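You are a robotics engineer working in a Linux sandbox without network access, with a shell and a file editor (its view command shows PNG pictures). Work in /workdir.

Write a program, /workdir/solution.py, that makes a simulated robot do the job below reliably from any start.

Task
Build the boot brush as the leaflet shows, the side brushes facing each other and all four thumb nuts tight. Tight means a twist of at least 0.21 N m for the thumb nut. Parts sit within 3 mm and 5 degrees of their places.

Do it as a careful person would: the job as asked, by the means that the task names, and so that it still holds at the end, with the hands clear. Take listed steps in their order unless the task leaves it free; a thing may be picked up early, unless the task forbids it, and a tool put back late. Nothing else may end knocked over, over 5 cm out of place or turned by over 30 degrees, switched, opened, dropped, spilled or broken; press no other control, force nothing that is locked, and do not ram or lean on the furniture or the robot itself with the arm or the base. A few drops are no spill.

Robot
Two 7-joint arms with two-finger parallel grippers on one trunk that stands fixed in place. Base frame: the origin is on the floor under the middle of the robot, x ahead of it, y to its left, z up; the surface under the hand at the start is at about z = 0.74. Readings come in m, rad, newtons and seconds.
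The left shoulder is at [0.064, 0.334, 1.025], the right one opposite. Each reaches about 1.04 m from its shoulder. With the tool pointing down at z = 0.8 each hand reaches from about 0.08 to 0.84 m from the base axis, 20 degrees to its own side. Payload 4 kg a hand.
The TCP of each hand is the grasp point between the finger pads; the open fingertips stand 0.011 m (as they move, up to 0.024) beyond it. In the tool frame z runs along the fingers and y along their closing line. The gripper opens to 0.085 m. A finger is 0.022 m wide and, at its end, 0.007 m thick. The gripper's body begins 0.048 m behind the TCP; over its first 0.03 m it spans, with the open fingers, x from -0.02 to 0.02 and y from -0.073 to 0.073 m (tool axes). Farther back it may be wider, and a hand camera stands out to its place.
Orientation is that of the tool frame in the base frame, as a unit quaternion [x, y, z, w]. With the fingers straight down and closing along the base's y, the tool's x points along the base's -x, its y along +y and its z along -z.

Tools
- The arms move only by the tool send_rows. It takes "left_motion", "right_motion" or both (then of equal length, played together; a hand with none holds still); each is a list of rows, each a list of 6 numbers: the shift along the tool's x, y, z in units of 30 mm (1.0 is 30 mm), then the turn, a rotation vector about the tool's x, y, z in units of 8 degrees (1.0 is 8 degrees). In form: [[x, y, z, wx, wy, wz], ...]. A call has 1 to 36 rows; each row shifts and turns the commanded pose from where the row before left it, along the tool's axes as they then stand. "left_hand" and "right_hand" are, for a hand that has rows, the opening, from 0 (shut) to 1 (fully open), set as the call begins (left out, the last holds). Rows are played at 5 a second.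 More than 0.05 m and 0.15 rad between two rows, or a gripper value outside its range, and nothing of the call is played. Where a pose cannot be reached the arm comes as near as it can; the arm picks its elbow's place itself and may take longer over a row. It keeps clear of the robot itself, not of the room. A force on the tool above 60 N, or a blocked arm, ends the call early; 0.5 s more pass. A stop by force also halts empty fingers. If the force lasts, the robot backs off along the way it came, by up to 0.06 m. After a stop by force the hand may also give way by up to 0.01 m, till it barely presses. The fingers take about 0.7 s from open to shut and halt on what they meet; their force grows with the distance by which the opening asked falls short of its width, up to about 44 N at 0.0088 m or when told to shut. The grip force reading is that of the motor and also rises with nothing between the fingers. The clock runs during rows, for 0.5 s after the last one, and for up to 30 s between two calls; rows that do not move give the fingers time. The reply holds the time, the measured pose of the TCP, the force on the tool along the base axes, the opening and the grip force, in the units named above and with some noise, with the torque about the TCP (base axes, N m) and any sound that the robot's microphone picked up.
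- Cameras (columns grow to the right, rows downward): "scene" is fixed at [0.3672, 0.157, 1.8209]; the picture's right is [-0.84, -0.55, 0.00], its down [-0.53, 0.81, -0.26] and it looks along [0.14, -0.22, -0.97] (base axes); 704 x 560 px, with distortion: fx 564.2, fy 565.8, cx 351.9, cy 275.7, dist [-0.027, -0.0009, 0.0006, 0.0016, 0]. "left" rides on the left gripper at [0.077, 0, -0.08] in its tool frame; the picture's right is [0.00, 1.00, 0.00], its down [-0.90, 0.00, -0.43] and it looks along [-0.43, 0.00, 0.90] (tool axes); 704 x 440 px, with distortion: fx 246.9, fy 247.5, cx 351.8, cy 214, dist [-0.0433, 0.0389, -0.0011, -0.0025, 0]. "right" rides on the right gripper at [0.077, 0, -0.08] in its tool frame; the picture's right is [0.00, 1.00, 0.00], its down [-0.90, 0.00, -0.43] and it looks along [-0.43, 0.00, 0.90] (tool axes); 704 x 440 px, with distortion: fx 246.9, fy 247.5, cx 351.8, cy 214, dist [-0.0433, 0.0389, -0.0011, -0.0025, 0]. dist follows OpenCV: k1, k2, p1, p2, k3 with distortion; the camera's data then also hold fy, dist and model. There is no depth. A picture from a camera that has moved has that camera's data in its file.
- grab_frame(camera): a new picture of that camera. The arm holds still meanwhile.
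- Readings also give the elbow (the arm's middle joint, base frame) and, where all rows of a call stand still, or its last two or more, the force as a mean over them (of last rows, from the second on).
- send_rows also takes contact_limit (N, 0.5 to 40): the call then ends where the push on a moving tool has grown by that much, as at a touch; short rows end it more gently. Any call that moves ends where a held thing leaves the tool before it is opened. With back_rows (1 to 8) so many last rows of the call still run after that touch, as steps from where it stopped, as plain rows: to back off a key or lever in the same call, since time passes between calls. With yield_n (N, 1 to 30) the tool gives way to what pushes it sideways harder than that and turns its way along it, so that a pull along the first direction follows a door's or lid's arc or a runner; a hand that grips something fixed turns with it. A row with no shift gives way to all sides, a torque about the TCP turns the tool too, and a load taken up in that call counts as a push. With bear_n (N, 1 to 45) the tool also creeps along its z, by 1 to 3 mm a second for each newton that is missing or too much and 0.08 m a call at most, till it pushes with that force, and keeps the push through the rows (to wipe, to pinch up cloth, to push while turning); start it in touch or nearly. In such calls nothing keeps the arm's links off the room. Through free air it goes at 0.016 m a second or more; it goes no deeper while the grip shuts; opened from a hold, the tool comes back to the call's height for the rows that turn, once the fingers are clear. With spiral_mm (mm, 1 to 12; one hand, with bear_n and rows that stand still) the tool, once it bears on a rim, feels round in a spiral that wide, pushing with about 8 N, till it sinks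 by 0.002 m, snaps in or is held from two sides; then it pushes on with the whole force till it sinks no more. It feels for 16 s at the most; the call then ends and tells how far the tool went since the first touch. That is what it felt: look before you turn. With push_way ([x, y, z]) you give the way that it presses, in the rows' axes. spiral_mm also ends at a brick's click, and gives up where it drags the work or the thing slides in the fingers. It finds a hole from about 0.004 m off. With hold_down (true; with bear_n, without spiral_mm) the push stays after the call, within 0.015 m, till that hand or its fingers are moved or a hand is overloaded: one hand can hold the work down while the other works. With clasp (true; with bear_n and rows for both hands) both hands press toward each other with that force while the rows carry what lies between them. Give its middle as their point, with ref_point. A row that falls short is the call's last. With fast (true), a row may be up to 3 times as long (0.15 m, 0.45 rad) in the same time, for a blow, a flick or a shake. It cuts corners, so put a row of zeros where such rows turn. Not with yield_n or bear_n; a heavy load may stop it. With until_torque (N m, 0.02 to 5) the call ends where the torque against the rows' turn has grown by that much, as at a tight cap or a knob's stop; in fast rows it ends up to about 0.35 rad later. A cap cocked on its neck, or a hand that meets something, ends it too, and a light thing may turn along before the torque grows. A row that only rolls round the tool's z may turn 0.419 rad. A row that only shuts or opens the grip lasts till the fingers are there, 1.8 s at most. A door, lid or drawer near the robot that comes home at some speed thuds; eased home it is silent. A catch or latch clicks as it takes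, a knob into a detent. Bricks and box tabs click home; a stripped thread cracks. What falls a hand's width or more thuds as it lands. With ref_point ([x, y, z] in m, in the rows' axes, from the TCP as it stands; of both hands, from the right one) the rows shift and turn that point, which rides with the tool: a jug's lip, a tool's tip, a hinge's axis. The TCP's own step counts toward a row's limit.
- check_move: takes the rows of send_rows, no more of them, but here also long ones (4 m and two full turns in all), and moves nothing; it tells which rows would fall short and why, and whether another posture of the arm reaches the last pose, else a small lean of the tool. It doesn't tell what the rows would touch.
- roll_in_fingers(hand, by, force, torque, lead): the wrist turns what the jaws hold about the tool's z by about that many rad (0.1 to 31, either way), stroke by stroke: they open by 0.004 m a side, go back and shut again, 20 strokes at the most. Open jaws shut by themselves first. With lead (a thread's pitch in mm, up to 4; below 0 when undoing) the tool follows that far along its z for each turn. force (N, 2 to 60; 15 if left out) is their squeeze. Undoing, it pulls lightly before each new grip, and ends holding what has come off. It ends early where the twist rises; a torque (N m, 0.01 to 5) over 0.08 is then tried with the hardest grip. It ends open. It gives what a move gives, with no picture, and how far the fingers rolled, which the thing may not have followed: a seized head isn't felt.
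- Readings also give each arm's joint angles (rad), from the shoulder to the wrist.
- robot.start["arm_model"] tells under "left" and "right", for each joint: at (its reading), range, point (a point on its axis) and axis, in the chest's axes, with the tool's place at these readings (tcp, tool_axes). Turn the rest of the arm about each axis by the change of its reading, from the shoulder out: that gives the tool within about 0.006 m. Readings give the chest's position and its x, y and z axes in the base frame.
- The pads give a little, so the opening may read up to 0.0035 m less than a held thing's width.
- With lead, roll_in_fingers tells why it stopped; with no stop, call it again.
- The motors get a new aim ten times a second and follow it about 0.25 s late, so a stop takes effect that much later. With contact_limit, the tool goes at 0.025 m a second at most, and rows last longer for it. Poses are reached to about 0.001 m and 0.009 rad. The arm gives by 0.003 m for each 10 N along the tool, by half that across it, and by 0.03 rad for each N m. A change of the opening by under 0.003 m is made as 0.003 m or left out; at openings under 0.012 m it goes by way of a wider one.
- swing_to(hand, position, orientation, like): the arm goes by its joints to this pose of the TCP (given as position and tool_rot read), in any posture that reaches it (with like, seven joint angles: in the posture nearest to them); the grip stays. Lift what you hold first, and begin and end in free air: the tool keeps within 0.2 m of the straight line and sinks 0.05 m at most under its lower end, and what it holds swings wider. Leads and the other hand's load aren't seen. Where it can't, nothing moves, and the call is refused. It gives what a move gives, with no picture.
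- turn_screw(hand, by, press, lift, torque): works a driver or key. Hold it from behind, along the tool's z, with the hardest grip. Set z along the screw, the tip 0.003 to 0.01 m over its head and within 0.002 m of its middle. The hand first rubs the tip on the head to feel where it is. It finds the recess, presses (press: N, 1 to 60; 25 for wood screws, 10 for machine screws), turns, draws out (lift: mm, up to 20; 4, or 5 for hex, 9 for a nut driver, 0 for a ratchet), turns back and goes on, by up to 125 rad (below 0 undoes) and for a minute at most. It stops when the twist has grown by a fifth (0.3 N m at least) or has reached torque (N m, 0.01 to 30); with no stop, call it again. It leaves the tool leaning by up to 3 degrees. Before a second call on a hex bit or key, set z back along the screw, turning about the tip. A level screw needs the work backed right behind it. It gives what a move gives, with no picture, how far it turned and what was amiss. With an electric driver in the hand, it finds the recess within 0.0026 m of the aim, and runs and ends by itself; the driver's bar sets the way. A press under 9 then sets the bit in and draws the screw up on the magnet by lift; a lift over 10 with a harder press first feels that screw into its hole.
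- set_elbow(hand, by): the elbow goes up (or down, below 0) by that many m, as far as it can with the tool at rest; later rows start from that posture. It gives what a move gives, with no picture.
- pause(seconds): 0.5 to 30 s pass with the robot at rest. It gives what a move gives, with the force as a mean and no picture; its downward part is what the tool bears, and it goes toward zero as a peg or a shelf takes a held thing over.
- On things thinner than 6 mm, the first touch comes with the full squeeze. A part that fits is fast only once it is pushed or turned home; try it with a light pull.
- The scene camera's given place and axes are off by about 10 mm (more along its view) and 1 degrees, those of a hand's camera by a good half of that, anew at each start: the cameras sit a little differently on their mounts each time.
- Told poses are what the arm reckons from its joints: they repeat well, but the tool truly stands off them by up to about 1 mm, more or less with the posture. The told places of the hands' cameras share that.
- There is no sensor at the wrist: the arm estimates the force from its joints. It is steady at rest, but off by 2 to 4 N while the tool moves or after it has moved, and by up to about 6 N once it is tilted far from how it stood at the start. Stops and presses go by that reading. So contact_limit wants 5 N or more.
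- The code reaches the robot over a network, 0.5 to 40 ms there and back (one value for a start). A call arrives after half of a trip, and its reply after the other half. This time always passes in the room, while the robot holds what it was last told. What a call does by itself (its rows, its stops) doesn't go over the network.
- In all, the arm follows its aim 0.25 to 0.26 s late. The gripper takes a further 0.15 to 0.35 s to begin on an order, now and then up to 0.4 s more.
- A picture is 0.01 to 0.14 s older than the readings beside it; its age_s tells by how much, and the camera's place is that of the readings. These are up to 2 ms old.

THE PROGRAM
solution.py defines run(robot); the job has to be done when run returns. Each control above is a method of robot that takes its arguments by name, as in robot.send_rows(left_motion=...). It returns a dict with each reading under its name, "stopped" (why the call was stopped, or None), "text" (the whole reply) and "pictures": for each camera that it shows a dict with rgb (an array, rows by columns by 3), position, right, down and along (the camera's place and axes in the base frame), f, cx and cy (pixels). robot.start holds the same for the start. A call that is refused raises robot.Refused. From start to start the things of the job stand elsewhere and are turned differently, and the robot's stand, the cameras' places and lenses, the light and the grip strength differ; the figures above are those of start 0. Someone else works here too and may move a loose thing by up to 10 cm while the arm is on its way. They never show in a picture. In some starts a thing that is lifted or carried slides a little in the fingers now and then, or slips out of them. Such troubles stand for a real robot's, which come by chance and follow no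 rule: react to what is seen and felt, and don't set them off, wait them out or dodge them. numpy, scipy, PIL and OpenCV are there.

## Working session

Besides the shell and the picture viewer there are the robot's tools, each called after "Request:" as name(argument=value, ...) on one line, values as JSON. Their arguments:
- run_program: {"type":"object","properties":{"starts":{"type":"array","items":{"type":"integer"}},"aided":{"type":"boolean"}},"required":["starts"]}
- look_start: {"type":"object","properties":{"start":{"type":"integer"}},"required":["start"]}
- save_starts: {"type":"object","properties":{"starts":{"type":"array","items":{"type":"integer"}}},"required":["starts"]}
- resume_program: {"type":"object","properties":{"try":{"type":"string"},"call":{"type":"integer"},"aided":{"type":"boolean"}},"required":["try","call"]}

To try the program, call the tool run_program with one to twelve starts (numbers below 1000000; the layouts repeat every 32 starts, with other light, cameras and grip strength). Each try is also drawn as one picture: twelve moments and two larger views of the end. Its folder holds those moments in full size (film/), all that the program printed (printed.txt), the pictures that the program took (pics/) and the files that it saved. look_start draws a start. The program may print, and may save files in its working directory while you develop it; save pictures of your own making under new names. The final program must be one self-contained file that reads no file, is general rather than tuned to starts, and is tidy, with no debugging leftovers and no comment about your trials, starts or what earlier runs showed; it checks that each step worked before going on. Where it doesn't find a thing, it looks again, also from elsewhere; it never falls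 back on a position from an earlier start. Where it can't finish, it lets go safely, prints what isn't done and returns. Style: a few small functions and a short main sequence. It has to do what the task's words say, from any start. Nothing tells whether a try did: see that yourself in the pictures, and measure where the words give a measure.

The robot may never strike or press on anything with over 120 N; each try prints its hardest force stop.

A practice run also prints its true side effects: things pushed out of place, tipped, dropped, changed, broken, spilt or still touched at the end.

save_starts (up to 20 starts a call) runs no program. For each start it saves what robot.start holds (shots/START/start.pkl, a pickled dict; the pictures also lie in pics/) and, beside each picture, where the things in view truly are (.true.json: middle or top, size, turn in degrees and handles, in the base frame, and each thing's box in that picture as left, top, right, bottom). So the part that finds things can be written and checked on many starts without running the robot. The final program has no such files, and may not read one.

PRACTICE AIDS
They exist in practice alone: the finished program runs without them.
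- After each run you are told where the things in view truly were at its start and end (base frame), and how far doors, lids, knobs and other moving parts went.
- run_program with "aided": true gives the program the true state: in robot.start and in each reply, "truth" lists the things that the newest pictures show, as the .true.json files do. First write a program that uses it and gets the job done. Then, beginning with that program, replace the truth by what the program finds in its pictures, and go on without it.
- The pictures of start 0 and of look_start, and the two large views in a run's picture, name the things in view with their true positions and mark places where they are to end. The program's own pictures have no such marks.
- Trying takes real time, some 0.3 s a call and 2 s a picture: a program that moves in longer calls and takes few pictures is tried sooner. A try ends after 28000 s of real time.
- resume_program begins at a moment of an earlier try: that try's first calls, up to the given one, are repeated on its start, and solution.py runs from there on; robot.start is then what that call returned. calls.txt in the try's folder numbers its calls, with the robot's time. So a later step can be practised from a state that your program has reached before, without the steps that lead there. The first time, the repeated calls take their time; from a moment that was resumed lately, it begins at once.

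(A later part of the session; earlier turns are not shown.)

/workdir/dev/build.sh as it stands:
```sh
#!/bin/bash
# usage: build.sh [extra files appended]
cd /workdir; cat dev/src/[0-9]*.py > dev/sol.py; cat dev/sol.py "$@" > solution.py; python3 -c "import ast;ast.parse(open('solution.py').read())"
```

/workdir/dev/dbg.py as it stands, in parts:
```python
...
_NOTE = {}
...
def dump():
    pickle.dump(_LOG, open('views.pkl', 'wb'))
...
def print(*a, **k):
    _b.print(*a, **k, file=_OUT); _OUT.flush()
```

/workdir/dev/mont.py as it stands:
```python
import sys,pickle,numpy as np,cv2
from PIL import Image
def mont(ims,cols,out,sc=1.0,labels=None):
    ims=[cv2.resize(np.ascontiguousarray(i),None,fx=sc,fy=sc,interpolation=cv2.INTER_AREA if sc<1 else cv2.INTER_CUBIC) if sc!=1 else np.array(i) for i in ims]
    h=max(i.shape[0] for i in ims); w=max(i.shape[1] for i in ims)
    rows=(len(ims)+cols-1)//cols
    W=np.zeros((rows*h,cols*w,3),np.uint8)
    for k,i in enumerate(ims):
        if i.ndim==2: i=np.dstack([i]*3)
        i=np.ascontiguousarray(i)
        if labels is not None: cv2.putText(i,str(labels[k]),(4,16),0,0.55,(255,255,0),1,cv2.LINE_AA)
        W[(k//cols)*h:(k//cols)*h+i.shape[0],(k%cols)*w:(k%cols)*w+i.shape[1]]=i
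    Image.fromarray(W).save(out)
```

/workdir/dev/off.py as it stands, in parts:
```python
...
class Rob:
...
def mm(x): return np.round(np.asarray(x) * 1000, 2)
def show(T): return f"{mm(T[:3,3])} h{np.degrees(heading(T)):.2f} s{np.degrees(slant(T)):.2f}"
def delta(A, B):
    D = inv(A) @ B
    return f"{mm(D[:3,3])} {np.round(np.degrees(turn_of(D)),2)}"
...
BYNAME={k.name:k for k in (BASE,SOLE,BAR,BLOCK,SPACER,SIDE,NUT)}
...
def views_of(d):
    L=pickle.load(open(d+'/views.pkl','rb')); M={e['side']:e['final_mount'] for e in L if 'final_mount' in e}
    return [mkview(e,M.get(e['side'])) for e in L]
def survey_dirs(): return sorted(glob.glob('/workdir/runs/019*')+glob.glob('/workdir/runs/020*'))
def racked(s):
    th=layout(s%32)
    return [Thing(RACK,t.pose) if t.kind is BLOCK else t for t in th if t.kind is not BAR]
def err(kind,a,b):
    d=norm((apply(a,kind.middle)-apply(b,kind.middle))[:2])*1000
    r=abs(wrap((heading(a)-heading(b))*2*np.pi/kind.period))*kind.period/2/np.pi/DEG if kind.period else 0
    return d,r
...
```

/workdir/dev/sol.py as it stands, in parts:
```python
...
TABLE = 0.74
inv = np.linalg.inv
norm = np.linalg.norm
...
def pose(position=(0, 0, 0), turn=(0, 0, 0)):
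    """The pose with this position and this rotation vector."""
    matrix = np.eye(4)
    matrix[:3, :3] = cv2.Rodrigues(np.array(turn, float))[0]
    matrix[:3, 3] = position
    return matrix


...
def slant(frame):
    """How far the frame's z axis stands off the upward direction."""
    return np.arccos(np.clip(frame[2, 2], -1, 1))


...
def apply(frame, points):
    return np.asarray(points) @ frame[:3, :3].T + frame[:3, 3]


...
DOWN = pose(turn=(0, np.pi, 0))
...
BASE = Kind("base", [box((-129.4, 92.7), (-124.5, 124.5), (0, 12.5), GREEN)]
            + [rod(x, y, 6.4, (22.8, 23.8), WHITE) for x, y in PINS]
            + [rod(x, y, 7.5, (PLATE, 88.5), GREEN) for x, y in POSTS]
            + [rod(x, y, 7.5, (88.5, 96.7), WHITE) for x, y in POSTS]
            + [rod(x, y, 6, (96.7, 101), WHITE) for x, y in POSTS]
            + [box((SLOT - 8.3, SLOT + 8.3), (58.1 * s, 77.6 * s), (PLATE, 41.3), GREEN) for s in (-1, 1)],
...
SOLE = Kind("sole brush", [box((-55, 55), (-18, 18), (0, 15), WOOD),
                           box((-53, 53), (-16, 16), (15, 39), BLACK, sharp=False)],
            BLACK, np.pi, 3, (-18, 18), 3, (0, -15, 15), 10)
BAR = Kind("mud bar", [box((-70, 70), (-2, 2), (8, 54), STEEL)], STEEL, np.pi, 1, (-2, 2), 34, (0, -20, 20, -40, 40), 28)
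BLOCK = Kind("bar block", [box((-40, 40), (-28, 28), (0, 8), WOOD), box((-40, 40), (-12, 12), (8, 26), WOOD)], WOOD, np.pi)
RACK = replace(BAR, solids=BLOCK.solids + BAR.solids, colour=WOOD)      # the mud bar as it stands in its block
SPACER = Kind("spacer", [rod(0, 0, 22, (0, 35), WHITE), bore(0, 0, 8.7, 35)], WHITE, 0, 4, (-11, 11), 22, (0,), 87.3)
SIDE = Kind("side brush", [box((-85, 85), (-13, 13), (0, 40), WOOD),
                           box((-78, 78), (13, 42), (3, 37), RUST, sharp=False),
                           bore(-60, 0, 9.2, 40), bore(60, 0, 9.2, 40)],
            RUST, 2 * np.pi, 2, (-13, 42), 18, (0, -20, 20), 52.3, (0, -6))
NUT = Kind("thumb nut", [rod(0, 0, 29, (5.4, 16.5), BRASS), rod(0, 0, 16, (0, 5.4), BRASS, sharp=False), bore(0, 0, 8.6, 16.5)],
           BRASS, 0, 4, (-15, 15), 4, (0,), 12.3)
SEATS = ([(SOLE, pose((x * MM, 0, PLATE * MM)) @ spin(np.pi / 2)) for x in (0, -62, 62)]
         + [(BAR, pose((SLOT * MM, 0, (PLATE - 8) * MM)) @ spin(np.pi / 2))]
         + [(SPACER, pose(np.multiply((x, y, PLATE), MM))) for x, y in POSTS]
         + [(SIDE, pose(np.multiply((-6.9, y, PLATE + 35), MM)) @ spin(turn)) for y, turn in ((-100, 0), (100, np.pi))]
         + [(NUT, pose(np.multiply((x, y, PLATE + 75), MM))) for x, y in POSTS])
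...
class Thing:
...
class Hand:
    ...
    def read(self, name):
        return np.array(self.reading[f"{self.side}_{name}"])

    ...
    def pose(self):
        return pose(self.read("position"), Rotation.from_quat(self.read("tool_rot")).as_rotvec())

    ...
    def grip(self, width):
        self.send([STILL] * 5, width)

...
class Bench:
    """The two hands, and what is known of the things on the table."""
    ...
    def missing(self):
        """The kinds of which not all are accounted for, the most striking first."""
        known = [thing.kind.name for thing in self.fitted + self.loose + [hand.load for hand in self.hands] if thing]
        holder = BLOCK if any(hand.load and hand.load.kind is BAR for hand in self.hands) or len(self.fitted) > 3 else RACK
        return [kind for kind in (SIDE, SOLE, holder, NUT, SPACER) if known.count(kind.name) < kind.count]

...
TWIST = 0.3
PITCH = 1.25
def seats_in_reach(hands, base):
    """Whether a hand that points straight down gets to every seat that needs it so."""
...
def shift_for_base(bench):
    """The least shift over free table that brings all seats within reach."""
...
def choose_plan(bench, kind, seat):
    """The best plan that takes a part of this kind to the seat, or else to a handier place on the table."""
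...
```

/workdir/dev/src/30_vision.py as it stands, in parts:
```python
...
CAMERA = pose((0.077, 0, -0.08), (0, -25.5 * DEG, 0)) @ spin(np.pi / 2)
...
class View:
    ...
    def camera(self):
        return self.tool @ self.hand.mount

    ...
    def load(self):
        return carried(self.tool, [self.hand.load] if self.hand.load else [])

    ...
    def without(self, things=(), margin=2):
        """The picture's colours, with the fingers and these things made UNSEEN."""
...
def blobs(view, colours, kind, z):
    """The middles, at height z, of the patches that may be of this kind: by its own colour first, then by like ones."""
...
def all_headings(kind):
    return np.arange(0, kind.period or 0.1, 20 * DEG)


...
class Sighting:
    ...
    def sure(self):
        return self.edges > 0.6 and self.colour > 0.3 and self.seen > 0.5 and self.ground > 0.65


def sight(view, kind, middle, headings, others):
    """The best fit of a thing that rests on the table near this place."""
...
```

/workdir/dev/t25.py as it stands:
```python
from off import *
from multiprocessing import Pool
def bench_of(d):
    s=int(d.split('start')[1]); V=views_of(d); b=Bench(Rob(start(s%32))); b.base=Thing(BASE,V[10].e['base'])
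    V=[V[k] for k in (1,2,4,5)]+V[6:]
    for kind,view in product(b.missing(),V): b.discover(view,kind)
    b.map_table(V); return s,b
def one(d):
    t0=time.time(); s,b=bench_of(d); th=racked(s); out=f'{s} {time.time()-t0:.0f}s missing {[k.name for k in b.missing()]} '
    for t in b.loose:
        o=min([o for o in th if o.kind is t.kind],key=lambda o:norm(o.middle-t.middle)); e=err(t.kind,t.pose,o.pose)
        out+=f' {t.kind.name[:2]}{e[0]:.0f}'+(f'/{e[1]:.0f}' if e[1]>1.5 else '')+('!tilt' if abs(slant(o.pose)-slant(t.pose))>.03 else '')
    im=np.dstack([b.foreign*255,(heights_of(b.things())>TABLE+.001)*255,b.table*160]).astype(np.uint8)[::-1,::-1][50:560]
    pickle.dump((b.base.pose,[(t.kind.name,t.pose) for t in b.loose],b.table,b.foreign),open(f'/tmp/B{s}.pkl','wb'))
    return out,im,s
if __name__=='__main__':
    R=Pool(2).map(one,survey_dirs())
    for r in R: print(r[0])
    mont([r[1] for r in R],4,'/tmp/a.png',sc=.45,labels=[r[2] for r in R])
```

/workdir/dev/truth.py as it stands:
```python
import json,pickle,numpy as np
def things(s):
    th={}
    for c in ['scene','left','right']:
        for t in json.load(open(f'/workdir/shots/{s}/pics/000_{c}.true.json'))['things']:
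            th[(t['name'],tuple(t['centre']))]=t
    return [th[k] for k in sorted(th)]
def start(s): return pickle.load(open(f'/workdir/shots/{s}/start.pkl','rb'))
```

```bash
cd /workdir/dev; cat > t27.py <<'EOF'
from off import *
from multiprocessing import Pool
def one(d):
    s=int(d.split('start')[1]); V=views_of(d); b=Bench(Rob(start(s%32))); b.base=Thing(BASE,V[10].e['base'])
    V=[V[k] for k in (1,2,4,5)]+V[6:]
    th=racked(s); out=[]
    for kind in (SIDE,SOLE,RACK,NUT,SPACER):
        for vi,view in enumerate(V):
            others=[t for t in th if t.kind is not kind]
            for middle in blobs(view,view.without(others),kind,TABLE+kind.middle[2]):
                dist=norm(middle-view.camera[:2,3])
                if dist>0.5: continue
                g=sight(view,kind,middle,all_headings(kind),others)
                e=min(err(kind,g.pose,o.pose) for o in th if o.kind is kind)
                out.append((s,kind.name,vi,dist,g.edges,g.colour,g.seen,g.ground,*e,*apply(g.pose,kind.middle)[:2]))
    return out
if __name__=='__main__':
    R=sum(Pool(2).map(one,survey_dirs()),[])
    pickle.dump(R,open('/tmp/t27.pkl','wb'))
EOF
bash build.sh; time OMP_NUM_THREADS=1 OPENBLAS_NUM_THREADS=1 python3 t27.py
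```

```text
real	1m33.362s
user	3m2.499s
sys	0m0.734s
```

```bash
cd /workdir/dev; python3 - <<'EOF'
import pickle,numpy as np
R=pickle.load(open('/tmp/t27.pkl','rb'))
for name in ('side brush','sole brush','mud bar','thumb nut','spacer'):
    A=np.array([[r[0],*r[2:]] for r in R if r[1]==name])
    good=(A[:,7]<8)&(A[:,8]<6)
    print(name,len(A),good.sum())
    for lab,c in (('edges',3),('colour',4),('seen',5),('ground',6)):
        print('   good',lab,np.round(np.percentile(A[good&(A[:,2]<0.4),c],[1,5,25,50,95]),2))
    bad=A[~good&(A[:,3]>0.55)&(A[:,4]>0.25)&(A[:,5]>0.45)&(A[:,6]>0.55)]
    for b in bad: print('   BAD',np.round(b,2).tolist())
for r in R:
    if r[0]==121 and r[1]=='sole brush': print(np.round(r[2:],2).tolist())
EOF
```

```text
side brush 281 264
   good edges [0.   0.76 0.95 0.98 1.  ]
   good colour [0.7  0.73 0.78 0.82 0.88]
   good seen [0.13 0.41 0.79 0.97 1.01]
   good ground [0.88 0.98 1.   1.   1.  ]
   BAD [121.0, 6.0, 0.24, 0.66, 0.9, 0.65, 0.9, 8.22, 0.19, 0.57, -0.21]
   BAD [99.0, 4.0, 0.27, 0.62, 0.92, 0.7, 0.93, 8.47, 0.24, 0.61, -0.32]
   BAD [99.0, 11.0, 0.28, 0.68, 0.87, 0.6, 0.91, 9.44, 0.04, 0.61, -0.32]
sole brush 844 465
   good edges [0.51 0.61 0.78 0.87 0.98]
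   good colour [0.43 0.48 0.56 0.67 0.86]
   good seen [0.12 0.22 0.54 0.9  1.05]
   good ground [0.66 0.8  0.95 0.99 1.  ]
   BAD [10.0, 1.0, 0.34, 0.73, 0.77, 0.52, 0.9, 9.12, 0.1, 0.43, 0.43]
   BAD [17.0, 4.0, 0.36, 0.74, 0.79, 0.77, 0.99, 12.46, 0.09, 0.65, 0.33]
   BAD [17.0, 4.0, 0.35, 0.75, 0.79, 0.76, 0.98, 12.64, 0.08, 0.65, 0.33]
   BAD [17.0, 5.0, 0.41, 0.84, 0.35, 0.93, 0.93, 9.07, 0.31, 0.65, 0.33]
   BAD [17.0, 9.0, 0.33, 0.68, 0.83, 0.56, 0.98, 8.73, 0.12, 0.65, 0.33]
   BAD [17.0, 11.0, 0.33, 0.63, 0.83, 0.49, 0.63, 48.64, 88.41, 0.35, 0.11]
   BAD [17.0, 11.0, 0.32, 0.58, 0.82, 0.49, 0.66, 49.51, 89.86, 0.35, 0.11]
   BAD [17.0, 12.0, 0.41, 0.71, 0.72, 0.68, 0.96, 19.99, 2.75, 0.65, 0.34]
   BAD [2.0, 11.0, 0.3, 0.62, 0.68, 0.54, 0.62, 8.49, 8.44, 0.42, 0.15]
   BAD [2.0, 11.0, 0.29, 0.71, 0.68, 0.54, 0.61, 9.99, 3.52, 0.42, 0.15]
   BAD [4.0, 4.0, 0.34, 0.71, 0.67, 0.9, 0.77, 11.06, 1.39, 0.79, 0.07]
   BAD [4.0, 5.0, 0.43, 0.57, 0.6, 0.97, 0.95, 8.02, 1.61, 0.68, 0.29]
   BAD [4.0, 5.0, 0.42, 0.62, 0.61, 1.0, 0.95, 14.64, 2.77, 0.68, 0.29]
   BAD [101.0, 5.0, 0.42, 0.75, 0.75, 0.55, 1.0, 8.72, 1.42, 0.41, 0.37]
   BAD [101.0, 5.0, 0.41, 0.62, 0.74, 0.69, 0.95, 9.0, 2.01, 0.53, 0.4]
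   BAD [101.0, 5.0, 0.4, 0.67, 0.75, 0.55, 1.0, 8.71, 1.29, 0.41, 0.37]
   BAD [101.0, 9.0, 0.35, 0.69, 0.85, 0.67, 0.71, 14.92, 0.37, 0.72, 0.24]
   BAD [103.0, 5.0, 0.39, 0.74, 0.76, 0.79, 0.96, 13.89, 0.62, 0.54, 0.21]
   BAD [103.0, 5.0, 0.38, 0.65, 0.75, 0.77, 0.93, 18.28, 0.64, 0.54, 0.22]
   BAD [104.0, 13.0, 0.47, 0.55, 0.61, 0.84, 0.98, 9.05, 1.29, 0.57, 0.27]
   BAD [104.0, 13.0, 0.46, 0.58, 0.61, 0.84, 0.98, 9.01, 1.39, 0.57, 0.27]
   BAD [107.0, 9.0, 0.31, 0.58, 0.65, 0.87, 0.96, 9.33, 2.49, 0.62, 0.34]
   BAD [109.0, 5.0, 0.35, 0.65, 0.67, 1.04, 0.68, 12.12, 0.58, 0.58, 0.29]
   BAD [109.0, 13.0, 0.45, 0.6, 0.41, 0.84, 0.71, 39.66, 78.86, 0.55, 0.26]
   BAD [109.0, 13.0, 0.44, 0.6, 0.41, 0.84, 0.71, 39.56, 79.08, 0.55, 0.26]
   BAD [109.0, 13.0, 0.44, 0.6, 0.42, 0.83, 0.7, 39.51, 77.86, 0.55, 0.26]
   BAD [109.0, 13.0, 0.42, 0.69, 0.41, 0.84, 0.7, 39.44, 79.84, 0.55, 0.26]
   BAD [120.0, 12.0, 0.27, 0.68, 0.76, 0.68, 0.9, 8.12, 2.69, 0.53, -0.01]
   BAD [123.0, 5.0, 0.44, 0.6, 0.76, 0.83, 0.83, 10.61, 3.36, 0.47, 0.41]
   BAD [97.0, 9.0, 0.38, 0.67, 0.74, 0.92, 0.98, 9.65, 0.15, 0.67, 0.38]
   BAD [97.0, 11.0, 0.36, 0.81, 0.71, 0.74, 0.78, 9.86, 0.39, 0.46, 0.34]
mud bar 156 72
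   good edges [0.56 0.63 0.74 0.79 0.92]
   good colour [0.64 0.66 0.71 0.75 0.87]
   good seen [0.3  0.36 0.59 0.78 0.92]
   good ground [0.94 1.   1.   1.   1.  ]
thumb nut 585 329
   good edges [0.77 0.84 0.91 0.96 1.  ]
   good colour [0.44 0.68 0.79 0.83 0.89]
   good seen [0.31 0.47 1.05 1.07 1.11]
   good ground [0.99 1.   1.   1.   1.  ]
   BAD [23.0, 1.0, 0.4, 0.61, 0.4, 0.83, 0.7, 422.9, 0.0, 1.06, 0.07]
   BAD [23.0, 3.0, 0.32, 0.8, 0.34, 0.45, 0.59, 369.18, 0.0, 1.07, -0.27]
   BAD [101.0, 12.0, 0.38, 0.62, 0.41, 1.1, 0.71, 111.21, 0.0, 0.81, -0.11]
spacer 653 420
   good edges [0.52 0.79 0.88 0.91 1.  ]
   good colour [0.49 0.58 0.72 0.79 0.89]
   good seen [0.17 0.34 0.87 1.06 1.12]
   good ground [0.77 0.86 1.   1.   1.  ]
   BAD [10.0, 11.0, 0.36, 0.64, 0.94, 0.94, 0.66, 13.32, 0.0, 0.37, -0.01]
   BAD [2.0, 11.0, 0.45, 0.59, 0.67, 0.92, 1.0, 8.49, 0.0, 0.49, -0.3]
   BAD [31.0, 7.0, 0.38, 0.76, 0.98, 0.67, 1.0, 16.76, 0.0, 0.53, -0.28]
   BAD [4.0, 6.0, 0.27, 0.67, 0.74, 0.79, 1.0, 11.84, 0.0, 0.57, -0.31]
   BAD [107.0, 10.0, 0.41, 0.7, 0.63, 1.1, 0.85, 15.74, 0.0, 0.5, -0.25]
   BAD [109.0, 8.0, 0.48, 0.86, 0.53, 0.59, 0.95, 18.65, 0.0, 0.76, -0.22]
   BAD [123.0, 7.0, 0.49, 0.78, 0.86, 0.77, 0.77, 20.45, 0.0, 0.43, -0.35]
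[0.0, 0.17, 0.82, 0.61, 1.04, 1.0, 1.24, 0.16, 0.46, 0.42]
[1.0, 0.21, 0.64, 0.55, 1.04, 0.94, 3.52, 2.01, 0.73, 0.1]
[1.0, 0.08, 0.58, 0.61, 1.03, 1.0, 3.02, 0.62, 0.81, 0.33]
[1.0, 0.07, 0.58, 0.61, 1.04, 1.0, 3.0, 0.56, 0.81, 0.33]
[1.0, 0.49, 0.52, 0.33, 0.8, 0.18, 291.36, 15.76, 0.88, -0.15]
[1.0, 0.46, 0.36, 0.29, 0.29, 0.42, 334.66, 29.38, 1.03, -0.05]
[3.0, 0.4, 0.61, 0.62, 1.04, 0.97, 1.67, 2.62, 0.73, 0.1]
[3.0, 0.39, 0.56, 0.61, 1.04, 0.95, 2.02, 2.58, 0.73, 0.1]
[3.0, 0.3, 0.55, 0.23, 1.04, 0.12, 191.15, 3.09, 0.88, -0.02]
[3.0, 0.24, 0.44, 0.35, 1.04, 0.27, 248.42, 14.04, 0.88, -0.1]
[4.0, 0.28, 0.96, 0.58, 1.03, 0.66, 0.26, 0.16, 0.73, 0.1]
[4.0, 0.43, 0.0, 0.44, 0.3, 0.18, 198.61, 9.0, 0.92, 0.15]
[4.0, 0.41, 0.55, 0.35, 0.44, 0.28, 189.12, 29.24, 0.92, 0.05]
[4.0, 0.27, 0.96, 0.58, 1.03, 0.66, 0.26, 0.14, 0.73, 0.1]
[5.0, 0.23, 0.94, 0.62, 1.01, 0.95, 0.6, 0.23, 0.73, 0.1]
[5.0, 0.43, 0.0, 0.85, 0.35, 1.0, 7.61, 0.0, 0.45, 0.43]
[5.0, 0.45, 0.43, 0.22, 0.96, 0.07, 138.28, 40.38, 0.91, 0.23]
[5.0, 0.38, 0.38, 0.24, 0.69, 0.11, 177.91, 18.87, 0.9, 0.18]
[5.0, 0.22, 0.93, 0.62, 1.01, 0.95, 0.59, 0.23, 0.73, 0.1]
[6.0, 0.43, 0.88, 0.82, 0.56, 1.0, 1.91, 0.58, 0.46, 0.42]
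[6.0, 0.4, 0.88, 0.82, 0.56, 1.0, 1.91, 0.59, 0.46, 0.42]
[7.0, 0.19, 0.9, 0.63, 1.01, 1.0, 1.02, 0.17, 0.73, 0.1]
[7.0, 0.49, 0.62, 0.33, 0.69, 0.28, 358.01, 9.88, 0.93, -0.2]
[7.0, 0.42, 0.44, 0.29, 0.57, 0.34, 333.42, 42.35, 0.94, -0.17]
[8.0, 0.28, 0.85, 0.65, 1.02, 0.97, 0.95, 0.16, 0.73, 0.1]
[8.0, 0.44, 0.53, 0.29, 0.53, 0.07, 194.73, 23.87, 0.91, 0.03]
[8.0, 0.44, 0.34, 0.29, 0.59, 0.16, 176.13, 33.99, 0.9, 0.06]
[8.0, 0.39, 0.33, 0.38, 0.39, 0.1, 180.68, 6.09, 0.91, 0.09]
[8.0, 0.27, 0.85, 0.65, 1.02, 0.97, 0.95, 0.16, 0.73, 0.1]
[8.0, 0.3, 0.83, 0.92, 0.09, 0.96, 2.25, 0.64, 0.81, 0.33]
[9.0, 0.28, 0.89, 0.59, 1.04, 0.69, 0.07, 0.11, 0.73, 0.1]
[9.0, 0.27, 0.89, 0.59, 1.04, 0.68, 0.06, 0.08, 0.73, 0.1]
[10.0, 0.2, 0.95, 0.64, 1.01, 0.99, 0.33, 0.03, 0.73, 0.1]
[10.0, 0.45, 0.38, 0.29, 0.69, 0.23, 298.81, 3.92, 0.96, -0.1]
[10.0, 0.45, 0.33, 0.29, 0.54, 0.16, 280.38, 11.38, 0.96, -0.07]
[10.0, 0.36, 0.4, 0.22, 0.55, 0.26, 180.21, 16.75, 0.9, 0.04]
[10.0, 0.2, 0.95, 0.64, 1.01, 0.99, 0.33, 0.04, 0.73, 0.1]
[11.0, 0.38, 0.95, 0.86, 0.17, 1.0, 1.68, 0.78, 0.46, 0.42]
[12.0, 0.43, 0.81, 0.67, 0.46, 0.99, 1.71, 1.05, 0.81, 0.33]
[12.0, 0.21, 0.9, 0.63, 1.01, 1.0, 0.42, 0.05, 0.73, 0.1]
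[12.0, 0.42, 0.96, 0.67, 0.46, 0.99, 1.42, 0.05, 0.81, 0.33]
[12.0, 0.43, 0.4, 0.38, 0.49, 0.15, 131.76, 46.21, 0.9, 0.23]
[12.0, 0.37, 0.37, 0.3, 0.49, 0.12, 156.55, 2.01, 0.89, 0.19]
[12.0, 0.21, 0.89, 0.63, 1.01, 1.0, 0.42, 0.06, 0.73, 0.1]
[13.0, 0.33, 0.89, 0.71, 0.84, 0.83, 0.4, 0.12, 0.73, 0.1]
[13.0, 0.49, 0.28, 0.38, 0.31, 0.13, 186.2, 3.1, 0.91, 0.16]
[13.0, 0.41, 0.35, 0.31, 0.41, 0.33, 166.47, 39.64, 0.9, 0.09]
[13.0, 0.32, 0.78, 0.75, 0.79, 0.74, 6.37, 0.11, 0.73, 0.1]
```

```bash
cd /workdir/dev; python3 - <<'EOF'
import re
p='src/30_vision.py'; s=open(p).read()
s=s.replace("return self.edges > 0.6 and self.colour > 0.3 and self.seen > 0.5 and self.ground > 0.65","return min(self.edges, self.seen) > 0.5 and self.colour > 0.3 and self.edges + self.colour + self.ground > 2.05")
open(p,'w').write(s)
EOF
cat > trace.py <<'EOF'
# ---- development tracing
import functools as _ft
class _Proxy:
    def __init__(s, robot): s._r=robot; s.start=robot.start; s.Refused=robot.Refused; s.n=0
    def __getattr__(s, name):
        f=getattr(s._r, name)
        def call(**k):
            r=f(**k); s.n+=1
            if name!='check_move' and 'time' in r: _NOTE['time']=r['time']
            if r.get('truth') is not None and name=='grab_frame': _NOTE['truth']=r['truth']
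            if name in ('grab_frame','check_move'): return r
            side='left' if ('left_motion' in k or k.get('hand')=='left') else 'right'
            opts={a:(round(b,3) if isinstance(b,float) else b) for a,b in k.items() if not a.endswith('_motion') and a!='push_way'}
            extra=r['text'].split('\n')[0][:160] if (name!='send_rows' or 'spiral_mm' in k) else ''
            print(f"    #{s.n} t{r['time']:.0f} {side[0]} {name if name!='send_rows' else len(k[side+'_motion'])} {opts or ''} p{np.round(np.array(r[side+'_position'])*1000,1)} w{r[side+'_width']*1000:.1f} F{np.round(r[side+'_force'],1)}", ('STOP '+r['stopped']) if r['stopped'] else '', r.get('sound') or '', r.get('fingers rolled',''), [x for x in r['text'].split('\n') if 'ound' in x and 'round' not in x] or '')
            return r
        return call
_TN={'sole brush':'sole brush','mud bar':'mud bar','spacer':'post spacer','side brush':'side brush','thumb nut':'thumb nut','base':'boot brush base','bar block':'bar block'}
def _true(thing):
    c=[t for t in (_NOTE.get('truth') or []) if t['name']==_TN[thing.kind.name]]
    if not c: return 'no truth'
    m=apply(thing.pose,(BAR if thing.kind is RACK else thing.kind).middle)
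    t=min(c,key=lambda t:norm(np.array(t['centre'])-m))
    return f"true-est {mm(np.array(t['centre'])-m)} yaw {t.get('yaw')} tilt {t.get('tilt')}"
def _wrap(name, before=None, after=None, owner=None):
    space=globals()
    f=getattr(owner,name) if owner else space[name]
    @_ft.wraps(f)
    def g(*a,**k):
        t0=_time.process_time()
        b=before(*a,**k) if before else None
        try: r=f(*a,**k)
        except Setback as e:
            print(f"  {name} SETBACK {e}"); raise
        if after: print(f"  {name} [v{len(_LOG)-1} cpu{_time.process_time()-t0:.1f}]", after(r,b,*a,**k))
        return r
    setattr(owner,name,g) if owner else space.__setitem__(name,g)
def _plan(p): return f"{p.hand.side} {p.part.kind.name} at {show(p.part.pose)} lean {np.degrees(slant(p.grip@DOWN)):.0f} off {mm(p.grip[:3,3])} seating {p.seating} goal {show(p.goal)} cost {p.cost:.2f}"
_fit_edges=fit_edges
def fit_edges(*a,**k):
    r=_fit_edges(*a,**k); _NOTE['edges']=round(float(r[1]),2); return r
def _things(b): return ''.join(f"\n      {t.kind.name} {show(t.pose)}" for t in [b.base]+b.loose)
_wrap('survey',after=lambda r,b,s:_things(s)+f" missing {[k.name for k in s.missing()]} foreign {s.foreign.sum()}",owner=Bench)
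_wrap('calibrate',after=lambda r,b,s,h:f"{h.side} {delta(CAMERA,h.mount)} base {show(s.base.pose)}",owner=Bench)
_wrap('observe',before=lambda s,v:[(t,t.pose) for t in s.loose],after=lambda r,b,s,v:f"sure {len(r)} of {len(s.loose)}"+''.join(f" GONE {t.kind.name} {show(p)}" for t,p in b if t not in s.loose)+''.join(f" NEW {t.kind.name} {show(t.pose)}" for t in s.loose if t not in [x for x,_ in b])+''.join(f" MOVED {t.kind.name} {delta(p,t.pose)}" for t,p in b if norm(t.pose[:3,3]-p[:3,3])>.005),owner=Bench)
_wrap('choose_plan',after=lambda r,b,*a:_plan(r))
_wrap('approach',after=lambda r,b,*a:_plan(r)+' '+_true(r.part))
_wrap('check_load',before=lambda v,*a:v.hand.load.pose,after=lambda r,b,v,*a:f"{v.hand.load.kind.name} slid(tool axes) {delta(np.eye(4),v.hand.load.pose@inv(b))} edges {_NOTE['edges']} "+_true(v.load[0]))
_wrap('aim',after=lambda r,b,bench,hand,seat,base,*a:f"seat moved {delta(base@seat,r@seat)} edges {_NOTE['edges']}")
_wrap('press_home',after=lambda r,b,*a:f"above {r*1000:.1f}")
_wrap('fit_part',before=lambda b,k,s:print(f"== {k.name} {mm(s[:3,3])}"))
_wrap('recover',before=lambda b,*a:print("== recover"))
_run=run
def run(robot):
    t0=_time.time()
    try: _run(_Proxy(robot))
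    except Exception: print(_tb.format_exc()); _b.print("EXC")
    finally:
        print('END sim',_NOTE.get('time'),'real',_time.time()-t0); dump()
EOF
cat > short.py <<'EOF'
def tighten(hand, target):
    hand.reading = hand.robot.roll_in_fingers(hand=hand.side, by=3, torque=TWIST, lead=PITCH)
EOF
bash build.sh dev/dbg.py dev/short.py dev/trace.py; cat > t28.py <<'EOF'
from off import *
from multiprocessing import Pool
def bench_at(s):
    b=Bench(Rob(start(s%32))); base,loose,b.table,b.foreign=pickle.load(open(f'/tmp/B{s}.pkl','rb'))
    b.base=Thing(BASE,base); b.loose=[Thing(RACK if n=='mud bar' else BYNAME[n],p) for n,p in loose]; return b
def one(s):
    b=bench_at(s); out=f'{s}:'
    if not seats_in_reach(b.hands,b.base.pose):
        sh=shift_for_base(b); out+=f' drag{mm(sh)}'; b.base.pose=pose(sh)@b.base.pose
    for kind,seat in SEATS:
        for k in range(3):
            t0=time.time()
            try: p=choose_plan(b,kind,seat)
            except Setback as e: out+=f' FAIL({e})'; break
            out+=f" {kind.name[:2]}{p.hand.side[0]}{np.degrees(slant(p.grip@DOWN)):.0f}"+('' if p.seating else '*')+(f'({time.time()-t0:.0f}s)' if time.time()-t0>3 else '')
            b.loose.remove(p.part)
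            if kind is BAR: b.loose.append(Thing(BLOCK,p.part.pose))
            if p.seating: b.fitted.append(Thing(kind,seat)); break
            b.loose.append(Thing(kind,p.goal))
    return out
if __name__=='__main__':
    for r in Pool(2).imap(one,[int(d.split('start')[1]) for d in survey_dirs()]): print(r,flush=True)
EOF
export OMP_NUM_THREADS=1 OPENBLAS_NUM_THREADS=1; python3 t25.py; timeout 400 python3 t28.py
```

```text
10 4s missing []  si1 si2 so5 so2 so1 mu1 th1 th1 th0 th0 sp1 sp2 sp1 sp1
17 3s missing []  si1 si2!tilt so1 so1 so0 mu1 th0 th1 th1 th0 sp0 sp0 sp1 sp1
2 3s missing []  si0 si1 so1 so3 so2 mu1 th1 th1 th1 th0 sp1 sp0 sp1 sp1
23 4s missing []  si1 si2 so2 so0 so5 mu1 th1 th1 th0 th1 sp1 sp1 sp0 sp1
31 3s missing []  si1 si1 so1 so1 so3 mu1 th1 th1 th1 th1 sp2 sp2 sp0 sp0
4 5s missing []  si0 si0 so2 so2 so2 mu1 th0 th0 th1 th0 sp7 sp1 sp0 sp0
101 3s missing []  si1 si3 so1 so1 so1/4 mu2 th1 th2 th1 th1 sp4 sp2 sp1 sp1
102 4s missing []  si1 si2 so5 so1 so3 mu2 th1 th1 th2 th1 sp1 sp1 sp1 sp1
103 3s missing []  si1 si1 so1 so0 so1 mu0 th0 th1 th0 th1 sp0 sp0 sp1 sp1
104 3s missing []  si1 si1 so1 so4 so4 mu1 th1 th0 th0 th1 sp0 sp1 sp1 sp1
107 3s missing []  si1 si0 so1 so2 so4/2 mu1 th1 th0 th1 th1 sp1 sp1 sp1 sp1
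109 3s missing []  si1 si1 so1 so2 so1 mu1 th1 th1 th1 th1 sp1 sp0 sp0 sp1
112 3s missing []  si1 si1!tilt so1 so1 so2/2 mu0 th2 th1 th1 th1 sp1 sp1 sp0 sp1
120 5s missing []  si1 si1 so2 so1/2 so2 mu2 th1 th2 th1 th1 sp0 sp1 sp0 sp1
121 3s missing []  si1 si2!tilt so1 so4/2 so3 mu1 th1 th1 th1 th1 sp3 sp0 sp1 sp1
123 4s missing []  si0 si1 so0 so2/3 so1 mu1 th1 th1 th2 th2 sp0 sp1 sp1 sp1
97 3s missing []  si0 si2!tilt so1 so1 so1 mu1 th1 th2 th1 th2 sp1 sp2 sp1 sp1
99 4s missing []  si1 si1 so4 so2/3 so3 mu1 th1 th1 th1 th1 sp1 sp1 sp1 sp0
10: drag[-25.  10.   0.] sol0 sol0 sol25* sol0 mul0 spl35 spr0 spl0 spr0 sil0 sir0 thl0 thr0 thl0 thr0
17: drag[-15.   5.   0.] sol0 sol0 sol0 mul15 spl0 spl0 spr0 spr0 sir0 sil15 thr0 thl0 thr0 thr0
2: drag[-25.  35.   0.] sol0 sol0 sol0 mul0 spr0 spl25 spr0 spr35 sir0 sil0 thl0 thr0* thl0 thr0 thr0* thl0
23: sol0 sol0 sor25* sor0 mul0 spl0 spl0 spl0 spr35 sil0 sir0 thr0 thr0 thr0 thr15* thl0
31: sol0 sol0 sol0 mul0 spr0 spl0 spr0 spl35 sil0 sil0 thr0 thr0 thr0 thr15* thl0
4: sol0 sol0 sol15* sor0 mul15 spl0 spr0 spr25 spr15 sir0 sil0 thr0 thr0 thr15* thl0 thr15* thr0
101: sol0 sol0 sol15* sol0 mul0 spr0 spr0 spr25 spl0 sil0 sir0 thr0 thr0 thr15* thr0 thr15* thl0
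102: sor0 sol0 sor45* sor0 mul0 spr0 spr0 spr15 spr35 sir0 sil0 thr0 thr0 thr0 thr0
103: sol0 sol0 sor0 mul0 spr0 spr0 spr0 spr0 sir0 sir0 thr0 thr0 thr0 thr15* thl0
104: drag[-60.  30.   0.] sol0 sol0 sol0 mul35 spl25 spr0 spr0 spr0 sil0 sir0 thr35* thl0 thr0 thr0 thr45* thr0
107: sol0 sol0 sol25* sol0 mul0 spr0 spr0 spr0 spr25 sil0 sil0 thr0 thr0 thr0 thr0* thl0
109: drag[-15.  10.   0.] sol0 sol0 sol0 mul15 spr25 spr0 spr0 spr15 sil0 sir0 thl0 thr0 thr0 thr15* thr0
112: sol0 sol0 sol15* sol0 mul0 spr0 spr0 spl15 spr0 sil0 sir0 thr0 thr0 thr25* thl0 thr15* thl0
120: drag[-55. -20.   0.] sor0 sol0* sor0 sol15* sor0 mul35 spr0 spr0 spr0 spr0 sir15 sir0 thr0 thr0 thr0 thr25* thr0
121: sol0 sol0 sol15* sol0 mul0 spl0 spr0 spr0 spl15 sir0 sil0 thr0 thr0 thr0 thr15* thl0
123: sor0 sol0 sor35* sol0 mul15 spr0 spr0 spr0 spr35 sil0 sir15 thr0 thl0 thr0 thl0
97: drag[-5.  0.  0.] sol0 sol0 sol0 mul35 spr0 spr25 spr15 spr35 sir0 sil0 thr0 thr0* thl0 thr0 thr0
99: sol0 sol0 sol0 mul25 spr0 spr0 spr0 spr15 sir0 sil0 thr0 thr0 thr0 thr15* thl0
```

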